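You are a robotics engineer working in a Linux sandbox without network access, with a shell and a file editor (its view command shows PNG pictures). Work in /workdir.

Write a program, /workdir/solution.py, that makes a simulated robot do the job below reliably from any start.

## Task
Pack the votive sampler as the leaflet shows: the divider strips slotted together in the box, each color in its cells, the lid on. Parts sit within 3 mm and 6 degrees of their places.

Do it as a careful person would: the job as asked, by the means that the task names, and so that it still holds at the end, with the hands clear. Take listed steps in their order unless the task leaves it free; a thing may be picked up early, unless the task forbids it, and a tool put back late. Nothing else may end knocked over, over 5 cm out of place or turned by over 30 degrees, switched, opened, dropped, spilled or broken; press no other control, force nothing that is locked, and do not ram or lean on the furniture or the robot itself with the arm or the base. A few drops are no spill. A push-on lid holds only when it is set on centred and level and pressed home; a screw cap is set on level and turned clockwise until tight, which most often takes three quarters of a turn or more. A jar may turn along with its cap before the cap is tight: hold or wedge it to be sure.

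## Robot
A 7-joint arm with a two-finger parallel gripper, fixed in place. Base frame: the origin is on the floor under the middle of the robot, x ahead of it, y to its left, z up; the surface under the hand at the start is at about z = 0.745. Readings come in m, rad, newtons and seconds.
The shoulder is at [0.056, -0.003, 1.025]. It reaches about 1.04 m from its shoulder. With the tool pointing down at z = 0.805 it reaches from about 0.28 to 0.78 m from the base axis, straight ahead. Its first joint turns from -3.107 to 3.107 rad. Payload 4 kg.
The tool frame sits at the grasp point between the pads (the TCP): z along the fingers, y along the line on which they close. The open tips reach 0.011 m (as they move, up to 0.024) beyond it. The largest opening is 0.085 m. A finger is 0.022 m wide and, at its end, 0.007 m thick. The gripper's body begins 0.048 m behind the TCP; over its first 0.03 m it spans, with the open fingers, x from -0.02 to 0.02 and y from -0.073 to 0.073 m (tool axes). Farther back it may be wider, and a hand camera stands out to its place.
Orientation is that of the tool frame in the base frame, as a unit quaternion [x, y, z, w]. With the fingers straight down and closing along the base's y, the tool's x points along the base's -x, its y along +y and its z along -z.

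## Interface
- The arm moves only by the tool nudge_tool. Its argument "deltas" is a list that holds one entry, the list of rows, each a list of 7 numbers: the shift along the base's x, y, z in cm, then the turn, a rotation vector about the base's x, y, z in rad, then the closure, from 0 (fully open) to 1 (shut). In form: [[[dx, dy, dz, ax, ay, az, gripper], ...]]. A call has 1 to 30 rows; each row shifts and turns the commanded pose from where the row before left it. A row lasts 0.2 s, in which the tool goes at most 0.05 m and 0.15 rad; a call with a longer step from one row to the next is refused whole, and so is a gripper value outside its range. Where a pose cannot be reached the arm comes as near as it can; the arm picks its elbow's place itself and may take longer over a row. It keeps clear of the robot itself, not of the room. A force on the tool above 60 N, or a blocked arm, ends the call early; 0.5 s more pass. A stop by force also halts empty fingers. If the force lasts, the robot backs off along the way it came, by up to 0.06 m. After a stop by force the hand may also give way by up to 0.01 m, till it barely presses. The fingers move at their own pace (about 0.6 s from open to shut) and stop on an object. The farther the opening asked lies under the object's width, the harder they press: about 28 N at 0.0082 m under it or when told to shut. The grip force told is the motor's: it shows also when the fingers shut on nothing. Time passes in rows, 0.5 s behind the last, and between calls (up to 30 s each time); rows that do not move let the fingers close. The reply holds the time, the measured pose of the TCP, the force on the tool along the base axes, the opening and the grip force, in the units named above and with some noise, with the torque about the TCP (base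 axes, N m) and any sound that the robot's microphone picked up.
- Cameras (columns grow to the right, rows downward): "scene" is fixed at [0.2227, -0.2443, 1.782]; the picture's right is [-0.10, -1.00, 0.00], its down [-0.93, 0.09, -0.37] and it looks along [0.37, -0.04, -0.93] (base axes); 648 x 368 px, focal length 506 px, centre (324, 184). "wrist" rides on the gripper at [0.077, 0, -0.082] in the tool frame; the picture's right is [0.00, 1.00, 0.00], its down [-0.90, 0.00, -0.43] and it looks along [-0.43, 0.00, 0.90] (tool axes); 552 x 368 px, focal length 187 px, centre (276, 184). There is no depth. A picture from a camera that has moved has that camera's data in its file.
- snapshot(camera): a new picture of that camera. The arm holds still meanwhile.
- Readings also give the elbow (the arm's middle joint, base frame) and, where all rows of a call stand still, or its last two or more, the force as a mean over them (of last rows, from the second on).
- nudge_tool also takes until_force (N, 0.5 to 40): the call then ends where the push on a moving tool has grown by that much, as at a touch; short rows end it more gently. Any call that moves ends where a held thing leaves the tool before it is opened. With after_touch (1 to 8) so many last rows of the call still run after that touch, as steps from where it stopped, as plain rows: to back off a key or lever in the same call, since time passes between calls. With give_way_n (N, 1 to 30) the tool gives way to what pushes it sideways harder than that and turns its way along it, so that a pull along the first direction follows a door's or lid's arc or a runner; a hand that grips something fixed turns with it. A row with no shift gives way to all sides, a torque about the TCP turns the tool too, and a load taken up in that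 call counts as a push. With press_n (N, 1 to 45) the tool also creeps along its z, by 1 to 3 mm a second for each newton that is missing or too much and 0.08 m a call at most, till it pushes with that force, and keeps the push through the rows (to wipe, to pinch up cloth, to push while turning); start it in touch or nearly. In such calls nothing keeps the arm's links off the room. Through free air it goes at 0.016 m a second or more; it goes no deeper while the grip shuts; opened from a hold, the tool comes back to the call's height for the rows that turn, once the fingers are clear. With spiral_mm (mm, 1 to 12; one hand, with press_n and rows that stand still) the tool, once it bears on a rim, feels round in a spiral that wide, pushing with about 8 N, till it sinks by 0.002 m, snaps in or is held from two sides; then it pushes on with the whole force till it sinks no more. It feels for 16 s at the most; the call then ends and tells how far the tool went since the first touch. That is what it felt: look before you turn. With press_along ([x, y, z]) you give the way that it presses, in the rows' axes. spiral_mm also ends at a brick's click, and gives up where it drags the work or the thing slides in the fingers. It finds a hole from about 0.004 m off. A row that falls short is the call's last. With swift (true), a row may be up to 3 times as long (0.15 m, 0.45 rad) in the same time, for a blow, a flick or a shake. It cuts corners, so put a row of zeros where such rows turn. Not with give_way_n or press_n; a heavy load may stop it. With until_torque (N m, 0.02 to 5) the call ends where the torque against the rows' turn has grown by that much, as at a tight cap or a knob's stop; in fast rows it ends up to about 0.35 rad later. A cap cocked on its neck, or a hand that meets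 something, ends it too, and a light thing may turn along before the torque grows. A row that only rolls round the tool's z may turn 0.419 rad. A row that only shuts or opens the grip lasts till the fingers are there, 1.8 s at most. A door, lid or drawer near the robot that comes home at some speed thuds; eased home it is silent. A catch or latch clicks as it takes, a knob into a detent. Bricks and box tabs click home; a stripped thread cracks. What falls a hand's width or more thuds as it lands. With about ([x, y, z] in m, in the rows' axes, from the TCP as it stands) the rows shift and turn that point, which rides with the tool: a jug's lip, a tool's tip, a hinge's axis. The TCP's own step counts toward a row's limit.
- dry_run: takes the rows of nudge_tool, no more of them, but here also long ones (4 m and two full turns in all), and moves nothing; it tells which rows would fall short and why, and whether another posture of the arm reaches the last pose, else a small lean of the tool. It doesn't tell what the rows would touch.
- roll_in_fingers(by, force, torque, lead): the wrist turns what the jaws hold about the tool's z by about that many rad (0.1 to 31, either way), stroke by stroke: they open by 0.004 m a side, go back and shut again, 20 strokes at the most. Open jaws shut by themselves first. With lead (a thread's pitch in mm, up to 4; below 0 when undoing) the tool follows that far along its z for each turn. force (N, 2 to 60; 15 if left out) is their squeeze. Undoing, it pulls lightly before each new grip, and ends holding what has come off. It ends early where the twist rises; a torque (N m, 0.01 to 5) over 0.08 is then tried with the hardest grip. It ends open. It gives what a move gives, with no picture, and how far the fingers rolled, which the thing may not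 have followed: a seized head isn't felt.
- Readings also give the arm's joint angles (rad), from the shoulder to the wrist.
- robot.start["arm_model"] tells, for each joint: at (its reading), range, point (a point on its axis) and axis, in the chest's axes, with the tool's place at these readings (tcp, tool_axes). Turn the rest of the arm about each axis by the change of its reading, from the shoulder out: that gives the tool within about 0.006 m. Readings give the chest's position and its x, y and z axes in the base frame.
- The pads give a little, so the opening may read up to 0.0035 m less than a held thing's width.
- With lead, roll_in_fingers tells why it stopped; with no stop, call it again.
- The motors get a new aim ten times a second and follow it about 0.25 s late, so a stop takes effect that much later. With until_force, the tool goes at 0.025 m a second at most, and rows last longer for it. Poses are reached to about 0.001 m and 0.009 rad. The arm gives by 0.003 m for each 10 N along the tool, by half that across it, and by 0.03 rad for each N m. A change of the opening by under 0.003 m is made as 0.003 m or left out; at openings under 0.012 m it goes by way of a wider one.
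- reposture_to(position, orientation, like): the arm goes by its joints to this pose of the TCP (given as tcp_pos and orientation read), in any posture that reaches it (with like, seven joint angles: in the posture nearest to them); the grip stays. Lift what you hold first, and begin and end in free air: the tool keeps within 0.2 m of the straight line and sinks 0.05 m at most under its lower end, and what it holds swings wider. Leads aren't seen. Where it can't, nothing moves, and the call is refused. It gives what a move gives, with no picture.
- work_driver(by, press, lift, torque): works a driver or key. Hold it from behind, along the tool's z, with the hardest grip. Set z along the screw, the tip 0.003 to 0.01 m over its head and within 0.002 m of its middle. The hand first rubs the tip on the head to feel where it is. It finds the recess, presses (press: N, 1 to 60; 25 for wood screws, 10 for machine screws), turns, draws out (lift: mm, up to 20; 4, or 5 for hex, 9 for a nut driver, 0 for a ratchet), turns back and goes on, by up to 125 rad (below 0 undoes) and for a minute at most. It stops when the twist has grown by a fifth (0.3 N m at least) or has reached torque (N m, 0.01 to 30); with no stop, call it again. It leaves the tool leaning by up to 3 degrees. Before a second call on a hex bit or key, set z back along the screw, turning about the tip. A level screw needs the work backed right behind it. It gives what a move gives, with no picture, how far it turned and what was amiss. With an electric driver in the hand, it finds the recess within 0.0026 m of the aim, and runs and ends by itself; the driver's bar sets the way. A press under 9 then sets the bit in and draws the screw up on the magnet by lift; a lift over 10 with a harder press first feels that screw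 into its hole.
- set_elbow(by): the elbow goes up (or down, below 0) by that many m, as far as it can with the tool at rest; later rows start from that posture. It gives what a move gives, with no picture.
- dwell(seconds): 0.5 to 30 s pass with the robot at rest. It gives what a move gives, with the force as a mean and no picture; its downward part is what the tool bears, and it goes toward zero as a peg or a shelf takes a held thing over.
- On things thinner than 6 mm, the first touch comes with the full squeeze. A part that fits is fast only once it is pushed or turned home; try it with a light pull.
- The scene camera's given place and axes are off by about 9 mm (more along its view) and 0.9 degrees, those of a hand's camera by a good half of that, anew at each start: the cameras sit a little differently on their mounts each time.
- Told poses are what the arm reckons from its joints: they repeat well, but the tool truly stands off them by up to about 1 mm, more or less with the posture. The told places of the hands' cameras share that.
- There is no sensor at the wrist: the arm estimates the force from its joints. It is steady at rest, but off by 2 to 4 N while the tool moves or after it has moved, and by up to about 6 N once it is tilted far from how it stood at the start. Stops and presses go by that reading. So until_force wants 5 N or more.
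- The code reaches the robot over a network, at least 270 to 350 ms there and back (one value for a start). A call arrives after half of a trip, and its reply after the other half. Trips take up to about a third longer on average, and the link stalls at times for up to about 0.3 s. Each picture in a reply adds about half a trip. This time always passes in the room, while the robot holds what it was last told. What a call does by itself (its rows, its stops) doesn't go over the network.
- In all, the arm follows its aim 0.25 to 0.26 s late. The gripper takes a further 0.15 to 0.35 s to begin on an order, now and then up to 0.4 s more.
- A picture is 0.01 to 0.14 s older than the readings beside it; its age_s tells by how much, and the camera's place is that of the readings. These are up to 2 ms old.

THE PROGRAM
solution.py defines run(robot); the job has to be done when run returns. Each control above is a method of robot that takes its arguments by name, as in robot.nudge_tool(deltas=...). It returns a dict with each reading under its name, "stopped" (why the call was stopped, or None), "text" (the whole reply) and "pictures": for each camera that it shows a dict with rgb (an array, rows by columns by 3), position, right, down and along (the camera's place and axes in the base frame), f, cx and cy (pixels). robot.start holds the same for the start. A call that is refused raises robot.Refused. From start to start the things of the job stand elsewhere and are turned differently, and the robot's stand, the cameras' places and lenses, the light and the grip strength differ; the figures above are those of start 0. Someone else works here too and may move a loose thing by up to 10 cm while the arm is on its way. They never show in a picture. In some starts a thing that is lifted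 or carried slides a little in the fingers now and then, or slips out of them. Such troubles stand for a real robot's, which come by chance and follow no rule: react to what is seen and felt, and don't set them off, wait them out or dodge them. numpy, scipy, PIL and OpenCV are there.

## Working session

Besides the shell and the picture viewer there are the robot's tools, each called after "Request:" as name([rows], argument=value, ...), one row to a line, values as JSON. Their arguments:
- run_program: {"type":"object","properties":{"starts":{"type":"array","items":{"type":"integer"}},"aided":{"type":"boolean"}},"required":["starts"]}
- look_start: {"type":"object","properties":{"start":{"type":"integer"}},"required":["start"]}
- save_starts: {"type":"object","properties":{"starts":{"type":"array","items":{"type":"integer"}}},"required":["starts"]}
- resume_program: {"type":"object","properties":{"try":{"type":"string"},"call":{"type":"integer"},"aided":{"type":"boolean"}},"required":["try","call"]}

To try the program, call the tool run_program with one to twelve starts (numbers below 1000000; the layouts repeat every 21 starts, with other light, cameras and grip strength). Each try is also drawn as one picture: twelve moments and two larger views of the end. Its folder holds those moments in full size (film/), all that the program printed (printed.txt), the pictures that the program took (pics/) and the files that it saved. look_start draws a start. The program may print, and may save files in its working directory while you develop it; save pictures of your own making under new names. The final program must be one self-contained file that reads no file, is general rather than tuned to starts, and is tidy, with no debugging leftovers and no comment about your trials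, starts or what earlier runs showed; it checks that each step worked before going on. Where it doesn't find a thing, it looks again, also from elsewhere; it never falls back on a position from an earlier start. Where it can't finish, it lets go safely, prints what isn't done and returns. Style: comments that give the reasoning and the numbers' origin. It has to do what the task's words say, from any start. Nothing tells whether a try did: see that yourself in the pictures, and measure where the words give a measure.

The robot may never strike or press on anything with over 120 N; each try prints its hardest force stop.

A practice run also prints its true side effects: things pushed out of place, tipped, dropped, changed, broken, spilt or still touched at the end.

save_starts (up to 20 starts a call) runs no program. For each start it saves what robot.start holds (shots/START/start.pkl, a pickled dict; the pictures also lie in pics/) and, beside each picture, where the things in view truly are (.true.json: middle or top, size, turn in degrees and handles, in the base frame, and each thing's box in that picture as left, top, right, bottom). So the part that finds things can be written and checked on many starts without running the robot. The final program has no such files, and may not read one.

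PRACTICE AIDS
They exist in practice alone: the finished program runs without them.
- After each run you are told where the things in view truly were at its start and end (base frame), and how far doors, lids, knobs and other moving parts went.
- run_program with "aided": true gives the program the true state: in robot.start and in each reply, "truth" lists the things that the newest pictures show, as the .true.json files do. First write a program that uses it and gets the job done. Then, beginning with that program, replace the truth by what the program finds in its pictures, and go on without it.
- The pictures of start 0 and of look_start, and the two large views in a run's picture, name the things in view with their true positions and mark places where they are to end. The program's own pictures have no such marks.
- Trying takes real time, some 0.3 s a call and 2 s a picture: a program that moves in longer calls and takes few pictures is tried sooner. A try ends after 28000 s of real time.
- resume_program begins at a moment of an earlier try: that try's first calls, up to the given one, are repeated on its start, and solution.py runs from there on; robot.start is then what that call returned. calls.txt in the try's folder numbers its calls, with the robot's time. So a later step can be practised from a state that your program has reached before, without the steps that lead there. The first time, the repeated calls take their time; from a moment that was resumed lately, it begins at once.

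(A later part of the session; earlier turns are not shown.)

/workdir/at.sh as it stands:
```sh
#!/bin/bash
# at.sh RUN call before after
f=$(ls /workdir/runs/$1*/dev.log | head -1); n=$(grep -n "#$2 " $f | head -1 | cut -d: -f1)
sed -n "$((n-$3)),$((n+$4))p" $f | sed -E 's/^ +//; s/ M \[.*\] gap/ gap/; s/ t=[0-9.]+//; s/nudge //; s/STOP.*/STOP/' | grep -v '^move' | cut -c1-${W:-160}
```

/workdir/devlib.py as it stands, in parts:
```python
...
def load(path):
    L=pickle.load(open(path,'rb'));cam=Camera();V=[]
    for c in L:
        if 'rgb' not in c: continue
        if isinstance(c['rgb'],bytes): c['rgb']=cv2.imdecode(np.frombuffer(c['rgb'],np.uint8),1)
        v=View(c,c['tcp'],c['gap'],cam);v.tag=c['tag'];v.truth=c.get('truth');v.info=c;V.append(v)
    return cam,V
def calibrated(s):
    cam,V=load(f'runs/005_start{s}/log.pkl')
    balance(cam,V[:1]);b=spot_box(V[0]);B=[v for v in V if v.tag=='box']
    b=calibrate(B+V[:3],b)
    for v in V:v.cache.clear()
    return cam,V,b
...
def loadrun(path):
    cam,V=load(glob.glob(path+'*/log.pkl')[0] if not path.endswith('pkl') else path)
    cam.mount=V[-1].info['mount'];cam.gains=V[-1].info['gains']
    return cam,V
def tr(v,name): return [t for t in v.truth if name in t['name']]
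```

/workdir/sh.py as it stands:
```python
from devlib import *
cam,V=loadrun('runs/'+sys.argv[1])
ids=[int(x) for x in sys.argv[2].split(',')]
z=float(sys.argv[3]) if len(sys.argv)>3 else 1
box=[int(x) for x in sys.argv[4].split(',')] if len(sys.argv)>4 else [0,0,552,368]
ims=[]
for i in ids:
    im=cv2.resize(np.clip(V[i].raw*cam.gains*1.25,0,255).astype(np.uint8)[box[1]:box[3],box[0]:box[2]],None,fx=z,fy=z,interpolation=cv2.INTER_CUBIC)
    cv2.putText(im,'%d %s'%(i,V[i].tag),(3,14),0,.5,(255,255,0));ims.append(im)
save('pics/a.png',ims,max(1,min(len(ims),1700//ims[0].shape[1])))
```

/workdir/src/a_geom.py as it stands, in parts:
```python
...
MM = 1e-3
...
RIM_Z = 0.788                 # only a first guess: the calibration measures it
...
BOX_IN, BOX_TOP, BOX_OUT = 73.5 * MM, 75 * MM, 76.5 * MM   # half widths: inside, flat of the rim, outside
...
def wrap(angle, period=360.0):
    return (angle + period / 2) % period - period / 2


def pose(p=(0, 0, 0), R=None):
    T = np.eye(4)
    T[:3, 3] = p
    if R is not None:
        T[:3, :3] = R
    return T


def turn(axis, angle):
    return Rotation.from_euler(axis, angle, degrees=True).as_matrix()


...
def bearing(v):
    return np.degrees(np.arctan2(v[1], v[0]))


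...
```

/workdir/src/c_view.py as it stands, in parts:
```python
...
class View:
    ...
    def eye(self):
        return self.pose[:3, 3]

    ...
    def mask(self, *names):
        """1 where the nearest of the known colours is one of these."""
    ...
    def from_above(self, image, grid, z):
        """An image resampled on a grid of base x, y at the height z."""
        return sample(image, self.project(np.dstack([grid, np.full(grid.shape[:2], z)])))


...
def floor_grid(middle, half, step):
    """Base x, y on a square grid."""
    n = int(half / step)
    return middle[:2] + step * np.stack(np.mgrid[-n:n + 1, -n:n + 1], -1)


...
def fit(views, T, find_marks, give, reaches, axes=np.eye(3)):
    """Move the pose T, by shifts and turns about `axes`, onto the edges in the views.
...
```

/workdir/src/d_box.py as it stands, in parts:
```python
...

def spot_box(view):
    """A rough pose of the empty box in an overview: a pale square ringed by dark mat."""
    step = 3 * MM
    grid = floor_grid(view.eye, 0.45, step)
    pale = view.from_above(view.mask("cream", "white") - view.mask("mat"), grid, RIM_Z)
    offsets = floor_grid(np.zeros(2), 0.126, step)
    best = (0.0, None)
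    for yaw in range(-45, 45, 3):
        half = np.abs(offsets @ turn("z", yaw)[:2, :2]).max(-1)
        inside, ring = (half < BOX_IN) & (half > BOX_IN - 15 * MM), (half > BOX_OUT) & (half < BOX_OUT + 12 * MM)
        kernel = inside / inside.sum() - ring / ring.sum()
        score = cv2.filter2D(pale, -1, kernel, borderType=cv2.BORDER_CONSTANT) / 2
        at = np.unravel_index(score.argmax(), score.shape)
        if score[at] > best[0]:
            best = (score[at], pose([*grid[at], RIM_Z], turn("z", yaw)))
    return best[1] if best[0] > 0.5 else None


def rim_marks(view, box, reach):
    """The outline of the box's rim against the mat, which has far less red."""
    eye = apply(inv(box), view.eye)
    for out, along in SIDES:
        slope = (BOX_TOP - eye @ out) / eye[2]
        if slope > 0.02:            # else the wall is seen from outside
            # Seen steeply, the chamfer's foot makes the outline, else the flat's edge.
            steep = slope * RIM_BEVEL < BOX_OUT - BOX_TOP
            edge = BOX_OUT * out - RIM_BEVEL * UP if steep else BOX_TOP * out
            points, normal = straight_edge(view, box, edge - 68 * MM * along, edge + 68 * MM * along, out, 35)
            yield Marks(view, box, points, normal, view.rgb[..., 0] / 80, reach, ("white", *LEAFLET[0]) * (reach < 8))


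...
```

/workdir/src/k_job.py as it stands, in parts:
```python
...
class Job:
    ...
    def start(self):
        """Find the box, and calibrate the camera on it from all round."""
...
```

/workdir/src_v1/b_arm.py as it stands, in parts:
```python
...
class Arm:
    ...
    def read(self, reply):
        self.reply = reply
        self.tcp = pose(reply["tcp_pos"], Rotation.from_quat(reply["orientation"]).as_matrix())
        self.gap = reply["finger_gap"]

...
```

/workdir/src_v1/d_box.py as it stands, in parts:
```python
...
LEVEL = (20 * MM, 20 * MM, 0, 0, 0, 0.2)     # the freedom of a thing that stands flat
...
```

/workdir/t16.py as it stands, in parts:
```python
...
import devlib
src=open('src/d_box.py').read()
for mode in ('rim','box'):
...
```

View /workdir/pics/a.png

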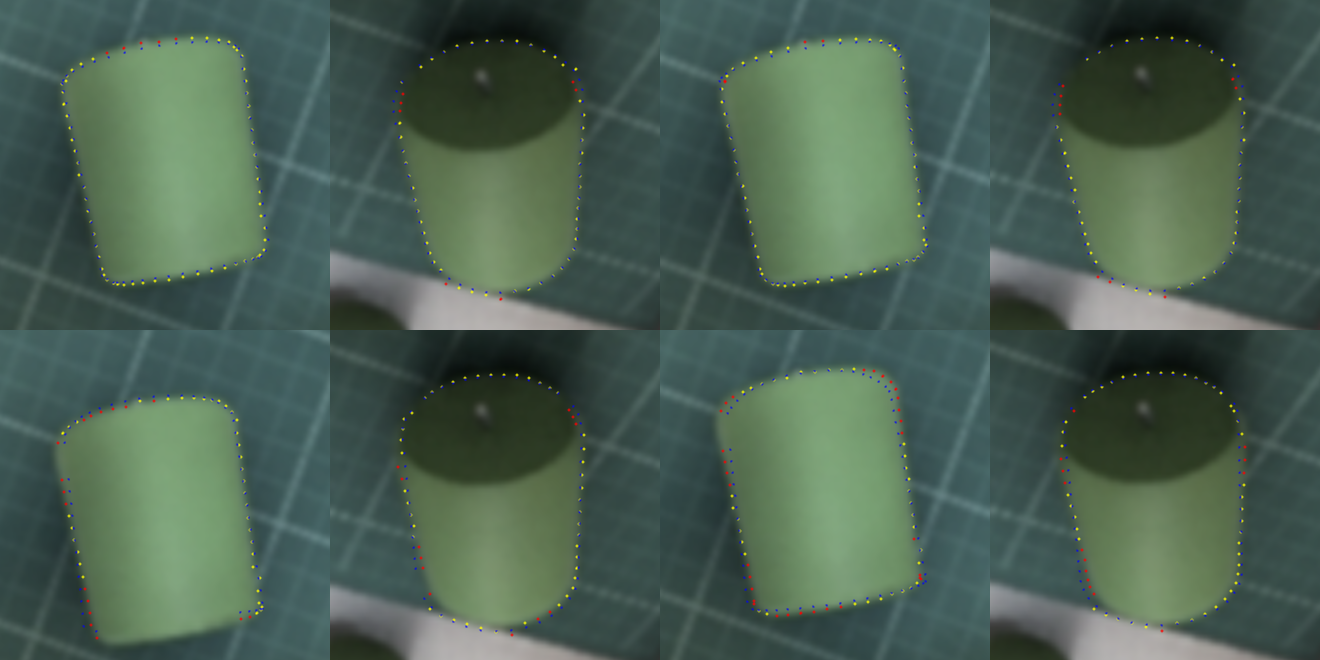

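```bash
cd /workdir && cat runs/010_start5/printed.txt | head; n=$(grep -n "look v64" runs/010_start5/dev.log | head -1 | sed -E 's/.*#([0-9]+) .*/\1/'); W=190 ./at.sh 010_start5 $n 22 24; python - <<'E'
from devlib import *
cam,V=loadrun('runs/010_start5')
for i in range(63,67):
    print(i,V[i].tag,[(t['name'][:3],np.round(np.array(t['centre'])*1e3,1),t.get('yaw'),t.get('tilt')) for t in tr(V[i],'votive') if t['centre'][2]<0.782 or t['centre'][2]>0.784])
E
python sh.py 010_start5 63,64 1.5
```

```text
fill 346 the votive is not seen in the hand
The sampler is packed.
#335 1  H[522.3 186.8 838.7|14.8 0.0 0.0] F [-0.4  0.5  4.3] gap 60.4 0.0 
#336 1  H[522.3 187.5 839.1|14.8 0.0 0.0] F [-0.5  2.5  4.6] gap 60.4 0.1 
#337 look v63 approach
< fit (v63) T[521.8 188.1 777.1|0.0 0.0 0.0] marks = (T[521.8 188.1 777.1|0.0 0.0 0.0],1)
> take  H[521.8 188.1 803.5|15.0 0.0 0.0] 0.042 [[0.5397 0.1881 0.7535] [0.5394 0.1912 0.7535] [0.5386 0.1942 0.7535] [0.5373 0.197 0.7535
#338 4 10 H[520.8 188.2 803.5|15.3 0.0 0.0] F [-0.6  0.8  3.2] gap 60.4 0.0 
#339 2  H[520.9 188.2 804.0|15.3 0.0 0.0] F [-1.6  2.3  5.7] gap 42.0 30.3 
#340 2  H[521.6 188.4 818.3|15.2 0.1 0.1] F [-1.1 -0.3  0.1] gap 40.4 30.3 
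#341 2  H[521.2 188.3 878.0|15.2 0.1 0.1] F [0.2 0.3 1.3] gap 40.4 30.3 
#342 12  H[530.8 -159.3 877.5|-44.5 -0.1 0.2] F [1.8 0.6 2.8] gap 40.4 29.8 
#343 1  H[530.9 -159.2 865.6|-44.4 -0.0 0.1] F [0.5 1.5 1.4] gap 40.4 30.2 
#344 1  H[530.8 -159.3 865.7|-44.4 -0.0 0.1] F [0.6 1.3 1.2] gap 40.4 30.3 
#345 1  H[530.8 -159.3 865.7|-44.4 -0.0 0.1] F [0.5 1.2 1.5] gap 40.4 30.0 
#346 look v64 carry
< fit (v64) T[581.7 -110.5 787.5|0.2 0.0 0.0] box_marks = (T[581.9 -110.3 787.5|0.2 0.0 0.0],0.9403)
< fit (v64) T[531.2 -160.1 838.8|-44.7 0.0 0.1] marks = (T[525.6 -152.9 900.7|-44.7 0.0 0.1],0)
< fit (v64) T[531.2 -160.1 838.8|-44.7 0.0 0.1] marks = (T[530.7 -157.9 895.1|-44.7 49.5 -0.2],0)
! carry Retry('the votive is not seen in the hand')
! fill Retry('the votive is not seen in the hand')
> let_go 
#347 4  H[531.6 -159.4 909.1|-44.4 -0.0 0.1] F [-0.4  0.1  0.9] gap 40.4 30.1 
#348 12  H[520.4 188.6 839.6|14.9 0.3 -0.2] F [ 0.5 -0.3 -0.4] gap 40.4 30.1 
#349 1  H[520.4 188.3 839.7|15.3 -0.0 -0.1] F [1.2 0.9 1.4] gap 40.4 29.7 
#350 1  H[521.5 188.2 839.5|15.3 -0.0 -0.1] F [-0.6  0.2 -1.1] gap 40.4 30.0 
> lower  H[521.3 188.2 789.0|15.3 -0.0 -0.1] touch=7
#351 6 7 H[521.2 187.7 788.5|15.3 -0.0 -0.1] F [1.  0.9 2.6] gap 40.4 29.9 
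< lower = -0.0005
#352 2  H[521.3 187.6 788.8|15.3 -0.0 -0.1] F [1.  1.  3.1] gap 50.4 0.1 
#353 4  H[521.3 188.1 828.5|15.3 -0.0 -0.1] F [0.7 1.8 1.1] gap 50.4 0.0 
> survey  wide=False
#354 2  H[521.1 188.2 907.6|15.3 -0.0 -0.1] F [-0.2  1.2  1.9] gap 50.4 0.1 
63 approach [('pin', array([521., 188., 779.]), -112.0, 0)]
64 carry [('pin', array([ 531., -160.,  873.]), -179.0, 1)]
65 overview [('pin', array([522., 187., 779.]), -120.0, 0)]
66 overview []
```

View /workdir/pics/a.png

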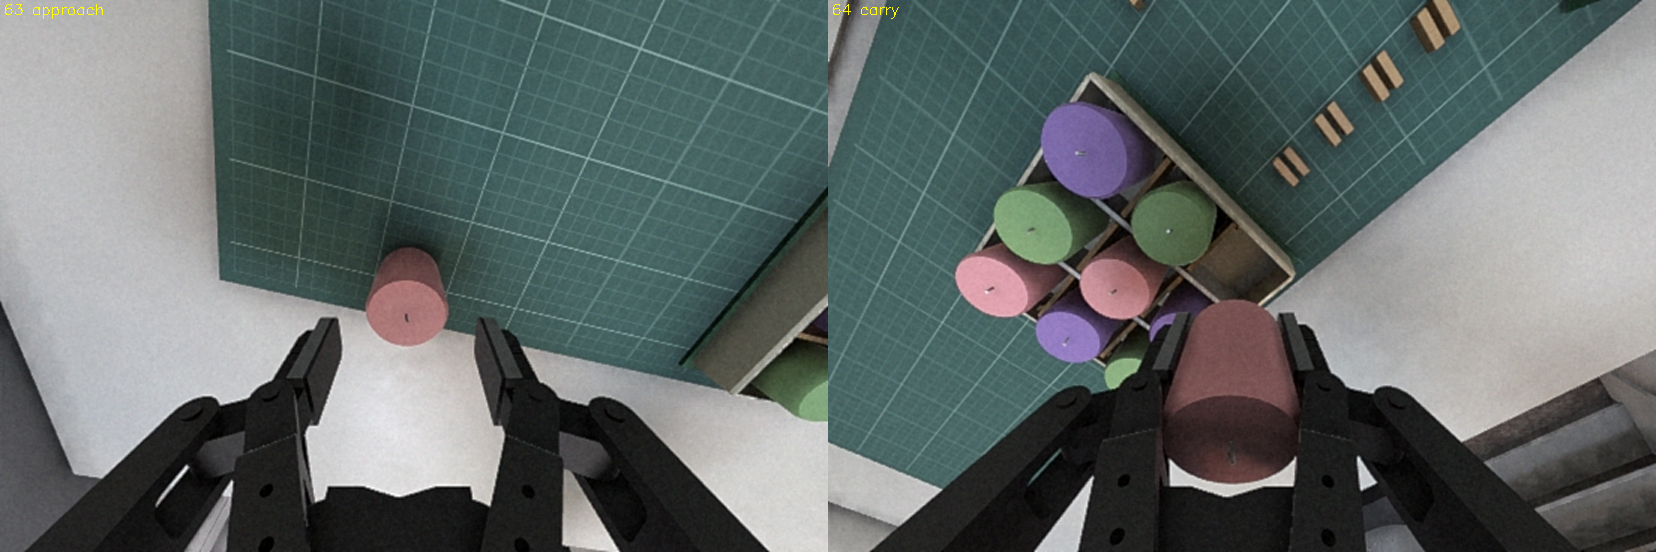

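```bash
cd /workdir && n=$(grep -n "#475 " runs/010_start9/dev.log | cut -d: -f1); sed -n "$((n-22)),$((n+4))p" runs/010_start9/dev.log | cut -c1-250; ls runs/010_start9 | head -20; sed -n '468,477p' runs/010_start9/calls.txt | cut -c1-400; python - <<'E'
import pickle
s=pickle.load(open('shots/0/start.pkl','rb')) if __import__('os').path.exists('shots/0/start.pkl') else None
print(s.keys()); print(s['arm_model'])
E
```

```text
    #464 nudge 2  t=800.9 H[531.2 -160.3 850.7|-45.0 0.1 -0.1] F [ 1.6 -2.   0.7] M [ 0.5   0.18 -0.05] gap 85.1 0.0 
    #465 look v88 carry
    < fit (v88) T[581.1 -111.7 787.7|-0.0 0.0 0.0] box_marks = (T[581.1 -111.6 787.7|-0.1 0.0 0.0],0.8036)
    < fit (v88) T[531.0 -161.5 781.4|-0.1 0.0 0.0] marks = (T[532.3 -162.2 781.4|-0.1 0.0 0.0],0.8333)
  < carry = pinkT[532.3 -162.2 781.4|-0.1 0.0 0.0]
> check_votives 
  #466 nudge 2  t=802.7 H[531.2 -160.3 850.7|-45.0 0.1 -0.1] F [ 1.6 -2.   0.8] M [ 0.5   0.18 -0.05] gap 85.1 0.0 
  move H[596.0 -146.6 889.3|110.9 5.0 0.0]
  #467 nudge 21  t=807.8 H[596.1 -145.9 888.8|110.8 5.1 0.0] F [ 3.4 -1.6  0.4] M [ 0.28  0.46 -0.06] gap 85.1 0.1 
  move H[596.0 -146.6 889.3|110.9 5.0 0.0]
  #468 nudge 1  t=808.8 H[596.1 -146.1 888.7|110.8 5.2 -0.0] F [ 3.3 -1.   0.4] M [ 0.2   0.42 -0.07] gap 85.1 0.0 
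  move H[596.0 -146.6 889.3|110.9 5.0 0.0]
  #469 nudge 1  t=809.8 H[596.1 -146.1 888.7|110.8 5.2 -0.0] F [ 3.2 -0.9  0.4] M [ 0.2   0.43 -0.06] gap 85.1 0.0 
  #470 look v89 look_at
  #471 nudge 2  t=811.5 H[596.1 -146.1 888.7|110.8 5.2 -0.0] F [ 3.2 -1.1  0.4] M [ 0.22  0.43 -0.06] gap 85.1 0.1 
  move H[589.7 -74.6 889.3|-105.5 5.0 0.0]
  #472 nudge 28  t=817.0 H[592.0 -90.3 889.5|-56.1 5.2 -0.1] F [ 0.8 -1.8 -0.1] M [0.33 0.04 0.14] gap 85.1 0.1 
  move H[589.7 -74.6 889.3|-105.5 5.0 0.0]
  #473 nudge 7  t=818.1 H[592.0 -90.4 889.5|-56.0 4.9 0.0] F [ 1.6 -0.1  1.3] M [0.12 0.17 0.1 ] gap 85.1 0.0 
  move H[589.7 -74.6 889.3|-105.5 5.0 0.0]
  #474 nudge 7  t=819.1 H[592.0 -90.4 889.5|-56.0 4.9 0.0] F [ 1.6 -0.1  1.3] M [0.12 0.18 0.11] gap 85.1 0.1 
  move H[589.7 -74.6 889.3|-105.5 5.0 0.0]
  #475 nudge 7  t=820.1 H[592.0 -90.4 889.5|-56.0 4.9 0.0] F [ 1.6 -0.1  1.4] M [0.11 0.19 0.1 ] gap 85.1 0.1 
  ! check_votives Retry('a pose was out of reach')
> let_go 
  #476 nudge 2  t=821.4 H[592.0 -90.4 889.5|-56.0 4.9 0.0] F [ 1.7 -0.1  1.3] M [0.12 0.2  0.11] gap 85.1 0.1 
  move H[592.0 -90.4 929.5|-56.0 4.9 0.0]
calls.txt
dev.log
film
film.png
log.pkl
pics
printed.txt
solution.py
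468 808.8 s nudge_tool
469 809.8 s nudge_tool
470 810.2 s snapshot
471 811.5 s nudge_tool
472 817.0 s nudge_tool
473 818.1 s nudge_tool
474 819.1 s nudge_tool
475 820.1 s nudge_tool
476 821.4 s nudge_tool
477 823.2 s nudge_tool
dict_keys(['stopped', 'text', 'time', 'tcp_pos', 'orientation', 'wrist_force', 'wrist_torque', 'finger_gap', 'gripper_force', 'joint angles', 'elbow', 'chest position', 'chest axes', 'pictures', 'arm_model'])
{'at': [-0.98751, 0.36093, 0.01553, 1.49505, -0.00576, 1.28561, -2.13873], 'range': [[-3.05433, 3.05433], [-2.19911, 2.19911], [-3.05433, 3.05433], [0.03491, 2.53073], [-3.05433, 3.05433], [-2.04204, 2.04204], [-3.05433, 3.05433]], 'point': [[0.06, 0.0, -0.1284], [0.0555, -0.003, 0.0], [0.0911, -0.0685, 0.1968], [0.1374, -0.127, 0.3936], [0.2502, -0.2923, 0.335], [0.3049, -0.378, 0.3052], [0.3051, -0.3779, 0.1377]], 'axis': [[0.0, 0.0, 1.0], [0.8347, 0.5507, 0.0], [-0.1944, 0.2947, -0.9356], [0.8426, 0.5385, -0.0055], [-0.5155, 0.8095, 0.2812], [0.8435, 0.5371, 0.0], [0.0, 0.0001, 1.0]], 'slides': [False, False, False, False, False, False, False], 'tcp': [0.3051, -0.3779, -0.0043], 'tool_axes': [[-1.0, 0.001, 0.0], [0.001, 1.0, -0.0001], [0.0, -0.0001, -1.0]]}
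```

```bash
cd /workdir && cp solution.py solution_dev_010.py && cat > solution.py <<'E'
import numpy as np
def run(robot):
    print(robot.start['text'][:1500])
    print(np.degrees(robot.start['joint angles']).round())
    print(robot.dry_run(deltas=[[[0,0,0,0,0,-0.14,0]]*6])['text'][:1000])
E
```

```text
(no output)
```

Request:
resume_program(try="010_start9", call=472, aided=true)

```text
start 9: the program ran to its end; ended at 818 s after 1 calls; force stops 0; side effects: none; picture: runs/011_start9/film.png
truly, at the start (base frame, m): brown divider strip middle [0.615, -0.228, 0.768], turned 0.0 degrees; white divider strip middle [0.615, -0.261, 0.768], turned 0.0 degrees; brown divider strip middle [0.615, -0.294, 0.768], turned 0.0 degrees; white divider strip middle [0.615, -0.327, 0.768], turned 0.0 degrees; pink votive middle [0.5, 0.076, 0.779], turned 23.0 degrees; pink votive middle [0.736, -0.031, 0.779], turned -39.0 degrees; pink votive middle [0.629, 0.268, 0.779], turned -45.0 degrees; green votive middle [0.434, 0.186, 0.765], turned -87.0 degrees; green votive middle [0.702, -0.164, 0.779], turned -102.0 degrees; green votive middle [0.81, 0.18, 0.765], turned 90.0 degrees; purple votive middle [0.411, -0.104, 0.77], turned -145.0 degrees; purple votive middle [0.713, 0.109, 0.779], turned 80.0 degrees; purple votive middle [0.623, 0.104, 0.779], turned 3.0 degrees; window lid middle [0.582, -0.503, 0.794], turned -5.0 degrees; sampler box middle [0.58, -0.11, 0.771], turned -90.0 degrees
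truly, at the end (base frame, m): brown divider strip middle [0.606, -0.111, 0.772], turned 90.0 degrees; white divider strip middle [0.581, -0.086, 0.772], turned 0.0 degrees; brown divider strip middle [0.556, -0.111, 0.772], turned 90.0 degrees; white divider strip middle [0.581, -0.136, 0.772], turned 0.0 degrees; pink votive middle [0.532, -0.161, 0.783], turned -36.0 degrees; pink votive middle [0.631, -0.061, 0.783], turned -79.0 degrees; pink votive middle [0.581, -0.111, 0.783], turned -124.0 degrees; green votive middle [0.531, -0.061, 0.783], turned -23.0 degrees; green votive middle [0.632, -0.111, 0.783], turned -131.0 degrees; green votive middle [0.581, -0.161, 0.783], turned 72.0 degrees; purple votive middle [0.532, -0.112, 0.783], turned -177.0 degrees; purple votive middle [0.632, -0.162, 0.783], turned 18.0 degrees; purple votive middle [0.582, -0.061, 0.783], turned -50.0 degrees; window lid middle [0.582, -0.503, 0.794], turned -5.0 degrees; sampler box middle [0.581, -0.111, 0.771], turned -90.0 degrees; sampler packing board middle [0.625, -0.11, 0.754], turned -90.0 degrees
time: 817.0
tcp_pos: [0.5921, -0.0904, 0.8894]
orientation: [0.882, -0.47, 0.04, 0.022]
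wrist_force: [0.8, -1.8, -0.1]
wrist_torque: [0.33, 0.04, 0.14]
finger_gap: 0.0851
gripper_force: 0.0
joint angles: [0.466, 1.499, 2.08, 1.497, 1.606, -1.993, -3.063]
elbow: [0.4418, 0.1749, 1.0492]
out of reach, approached as far as the arm can: row 22 (row 22: joint 7 at its end (1 is at the shoulder); short by 0.001 m and 0.052 rad)
joints allow a turn about the tool's z of: [0.0, -6.109]
chest position: [0.0002, -0.0001, 1.0247]
chest axes: [[1.0, 0.0, 0.0], [0.0, 1.0, 0.0], [0.0, 0.0, 1.0]]
[  27.   86.  119.   86.   92. -114. -175.]
would fall short: row 1, 2, 3, 4, 5, 6 (row 1: joint 7 at its end (1 is at the shoulder); short by 0.0 m and 0.14 rad; another posture of the arm reaches the last pose)
```

```bash
cd /workdir && cat runs/010_start10/printed.txt | head -12; grep -n "look v.*overview" runs/010_start10/dev.log | head -8; cat > t23.py <<'E'
from devlib import *
import re
src=open('src/d_box.py').read()
s=src[src.index('def spot_box'):src.index('def rim_marks')].replace('return best[1] if best[0] > 0.5 else None','return best')
exec(s)
for run in sorted(glob.glob('runs/010_start*')):
    cam,V=loadrun(run+'/log.pkl')
    for i,v in enumerate(V):
        if v.tag!='overview' or not tr(v,'sampler box'):continue
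        t=tr(v,'sampler box')[0]
        if abs(v.eye[1]-t['centre'][1])>0.15:continue
        sc,T=spot_box(v)
        T[2,3]=0.7877
        B,sh=fit([v],T,box_marks,LEVEL,(8,4,2,2))
        print(run[-7:],i,round(sc,2),np.round((T[:2,3]-t['centre'][:2])*1e3),np.round((B[:2,3]-t['centre'][:2])*1e3),round(wrap(bearing(B[:3,0])-t['yaw'],90),1),round(sh,2))
E
python t23.py
```

```text
place_strip 65 the box was moved
place_strip 85 no brown strip was found
place_strip 110 no brown strip was found
place_strip 133 no brown strip was found
place_strip 158 no brown strip was found
place_strip 182 no brown strip was found
Not done, as no brown strip was found: 3 strips, 9 votives and the lid are not in their places.
5:  #3 look v0 overview
10:  #6 look v1 overview
13:  #8 look v2 overview
158:  #76 look v14 overview
165:  #78 look v15 overview
170:  #80 look v16 overview
198:  #91 look v18 overview
205:  #93 look v19 overview
start10 0 0.85 [-2.  0.] [-1. -0.] -0.1 0.87
start10 14 0.44 [ 126. -234.] [ 126. -230.] -22.0 0.29
start10 18 0.44 [ 126. -232.] [ 135. -230.] -21.8 0.43
start10 23 0.48 [ 2. -1.] [-1. -0.] -0.3 1.0
start10 27 0.44 [ 123. -232.] [ 132. -230.] -21.9 0.34
start10 32 0.47 [ 1. -0.] [-1. -0.] -0.3 1.0
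start10 36 0.44 [ 126. -232.] [ 136. -230.] -22.1 0.63
start10 41 0.47 [ 2. -0.] [-1. -0.] -0.3 0.99
start10 45 0.44 [ 123. -233.] [ 135. -230.] -22.0 0.45
start10 50 0.47 [ 4. -1.] [-1.  0.] -0.3 0.98
_start5 0 0.84 [0. 0.] [1. 0.] 0.0 1.0
_start5 65 0.53 [ 2. -1.] [1. 0.] 0.1 0.99
_start6 0 0.78 [0. 1.] [0. 1.] 0.1 0.89
_start7 0 0.81 [1. 0.] [ 0. -0.] 0.0 0.89
_start9 0 0.78 [ 1. -0.] [ 0. -1.] -0.1 0.97
_start9 55 0.59 [ 2. -1.] [ 0. -1.] -0.0 0.99
_start9 90 0.44 [2. 1.] [-0. -0.] -0.0 0.99
_start9 94 0.44 [2. 0.] [-0. -1.] -0.0 0.97
_start9 99 0.42 [-12.  -0.] [-12.  -1.] 0.1 0.69
_start9 101 0.46 [-153.  211.] [-153.  211.] 0.0 0.0
_start9 103 0.44 [3. 0.] [-0. -1.] 0.1 0.99
_start9 108 0.41 [-9.  1.] [-0. -1.] 0.0 1.0
_start9 110 0.49 [-153.  217.] [-153.  217.] 0.0 0.0
_start9 112 0.44 [1. 2.] [-1. -0.] 0.1 0.99
_start9 117 0.4 [-12.   1.] [-12.  -1.] -0.0 0.71
_start9 121 0.44 [ 1. -0.] [-0. -0.] -0.0 0.96
_start9 126 0.41 [-9. -1.] [-0. -1.] -0.0 0.99
_start9 128 0.48 [-152.  218.] [-152.  218.] 0.0 0.0
```

```bash
cd /workdir && cat > t23.py <<'E'
from devlib import *
def spot(view,near,reach,a,b):
    step = 2 * MM
    grid = floor_grid(near, reach+0.11, step)
    pale = view.from_above(view.mask("cream", "white") - view.mask("mat"), grid, RIM_Z)
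    offsets = floor_grid(np.zeros(2), 0.126, step)
    best = (0.0, None)
    for yaw in range(-45, 45, 3):
        half = np.abs(offsets @ turn("z", yaw)[:2, :2]).max(-1)
        inside, ring = (half < BOX_OUT) & (half > BOX_OUT - a * MM), (half > BOX_OUT) & (half < BOX_OUT + b * MM)
        kernel = inside / inside.sum() - ring / ring.sum()
        score = cv2.filter2D(pale, -1, kernel, borderType=cv2.BORDER_CONSTANT) / 2
        at = np.unravel_index(score.argmax(), score.shape)
        if score[at] > best[0]:
            best = (score[at], pose([*grid[at], RIM_Z], turn("z", yaw)))
    return best
for run in sorted(glob.glob('runs/010_start*')):
    cam,V=loadrun(run+'/log.pkl')
    for i,v in enumerate(V[:112]):
        if v.tag!='overview' or not tr(v,'sampler box'):continue
        t=tr(v,'sampler box')[0]
        if abs(v.eye[1]-t['centre'][1])>0.15:continue
        o=''
        for a,b in ((4,6),(7,9)):
            sc,T=spot(v,v.eye,.3,a,b)
            B,sh=fit([v],T,box_marks,LEVEL,(8,4,2,2))
            o+=' | %.2f %s %s %.1f %.2f'%(sc,np.round((T[:2,3]-t['centre'][:2])*1e3),np.round((B[:2,3]-t['centre'][:2])*1e3),wrap(bearing(B[:3,0])-t['yaw'],90),sh)
        print(run[-7:],i,o)
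E
python t23.py
```

```text
start10 0  | 0.77 [-2.  0.] [-1. -0.] -0.1 0.84 | 0.83 [-2.  0.] [-1. -0.] -0.1 0.84
start10 14  | 0.33 [-71. 239.] [-71. 239.] -22.0 0.00 | 0.34 [-71. 239.] [-71. 239.] -22.0 0.00
start10 18  | 0.32 [ 131. -229.] [ 135. -230.] -21.7 0.46 | 0.34 [ 131. -229.] [ 135. -230.] -21.7 0.46
start10 23  | 0.43 [ 0. -1.] [-1. -0.] -0.3 1.00 | 0.45 [ 0. -1.] [-1. -0.] -0.3 1.00
start10 27  | 0.33 [-71. 241.] [-71. 241.] -22.0 0.00 | 0.34 [-71. 241.] [-71. 241.] -22.0 0.00
start10 32  | 0.41 [-1. -0.] [-1. -0.] -0.3 1.00 | 0.43 [-1. -0.] [-1. -0.] -0.3 1.00
start10 36  | 0.31 [-71. 241.] [-71. 241.] -22.0 0.00 | 0.34 [ 3. -3.] [-0. -1.] -0.2 0.99
start10 41  | 0.42 [ 0. -0.] [-1. -0.] -0.3 0.99 | 0.45 [ 0. -0.] [-1. -0.] -0.3 0.99
start10 45  | 0.32 [ 131. -230.] [ 135. -230.] -22.0 0.43 | 0.34 [ 131. -230.] [ 135. -230.] -22.0 0.43
start10 50  | 0.40 [ 1. -1.] [-1.  0.] -0.3 0.98 | 0.44 [ 1. -1.] [-1.  0.] -0.3 0.98
_start5 0  | 0.77 [-1.  0.] [1. 0.] 0.1 1.00 | 0.82 [1. 0.] [1. 0.] 0.1 1.00
_start5 65  | 0.72 [1. 0.] [1. 0.] 0.1 0.99 | 0.67 [1. 0.] [1. 0.] 0.1 0.99
_start6 0  | 0.68 [-1.  1.] [0. 1.] 0.1 0.89 | 0.77 [-1.  1.] [0. 1.] 0.1 0.89
_start7 0  | 0.71 [-1.  1.] [ 0. -0.] 0.0 0.89 | 0.78 [-1.  1.] [ 0. -0.] 0.0 0.89
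_start9 0  | 0.66 [ 1. -0.] [ 0. -1.] -0.1 0.97 | 0.74 [ 1. -0.] [ 0. -1.] -0.1 0.97
_start9 55  | 0.67 [1. 0.] [ 0. -1.] -0.0 0.99 | 0.67 [1. 0.] [ 0. -1.] -0.0 0.99
_start9 90  | 0.66 [-1. -1.] [-1. -0.] -0.0 0.99 | 0.60 [-1. -1.] [-1. -0.] -0.0 0.99
_start9 94  | 0.66 [ 1. -1.] [-0. -1.] -0.0 0.96 | 0.60 [ 1. -1.] [-0. -1.] -0.0 0.96
_start9 99  | 0.47 [-8. -1.] [-1. -1.] -0.0 1.00 | 0.46 [-8. -1.] [-1. -1.] -0.0 1.00
_start9 101  | 0.36 [247. 183.] [251. 190.] 0.2 0.13 | 0.37 [247. 183.] [251. 190.] 0.2 0.13
_start9 103  | 0.65 [-0. -1.] [-0. -1.] 0.1 0.99 | 0.59 [-0. -1.] [-0. -1.] 0.1 0.99
_start9 108  | 0.45 [-8. -1.] [-1. -1.] 0.0 1.00 | 0.45 [-8. -1.] [-1. -1.] 0.0 1.00
_start9 110  | 0.35 [247. 183.] [250. 190.] 0.9 0.13 | 0.37 [-155.  183.] [-155.  183.] 0.0 0.00
```

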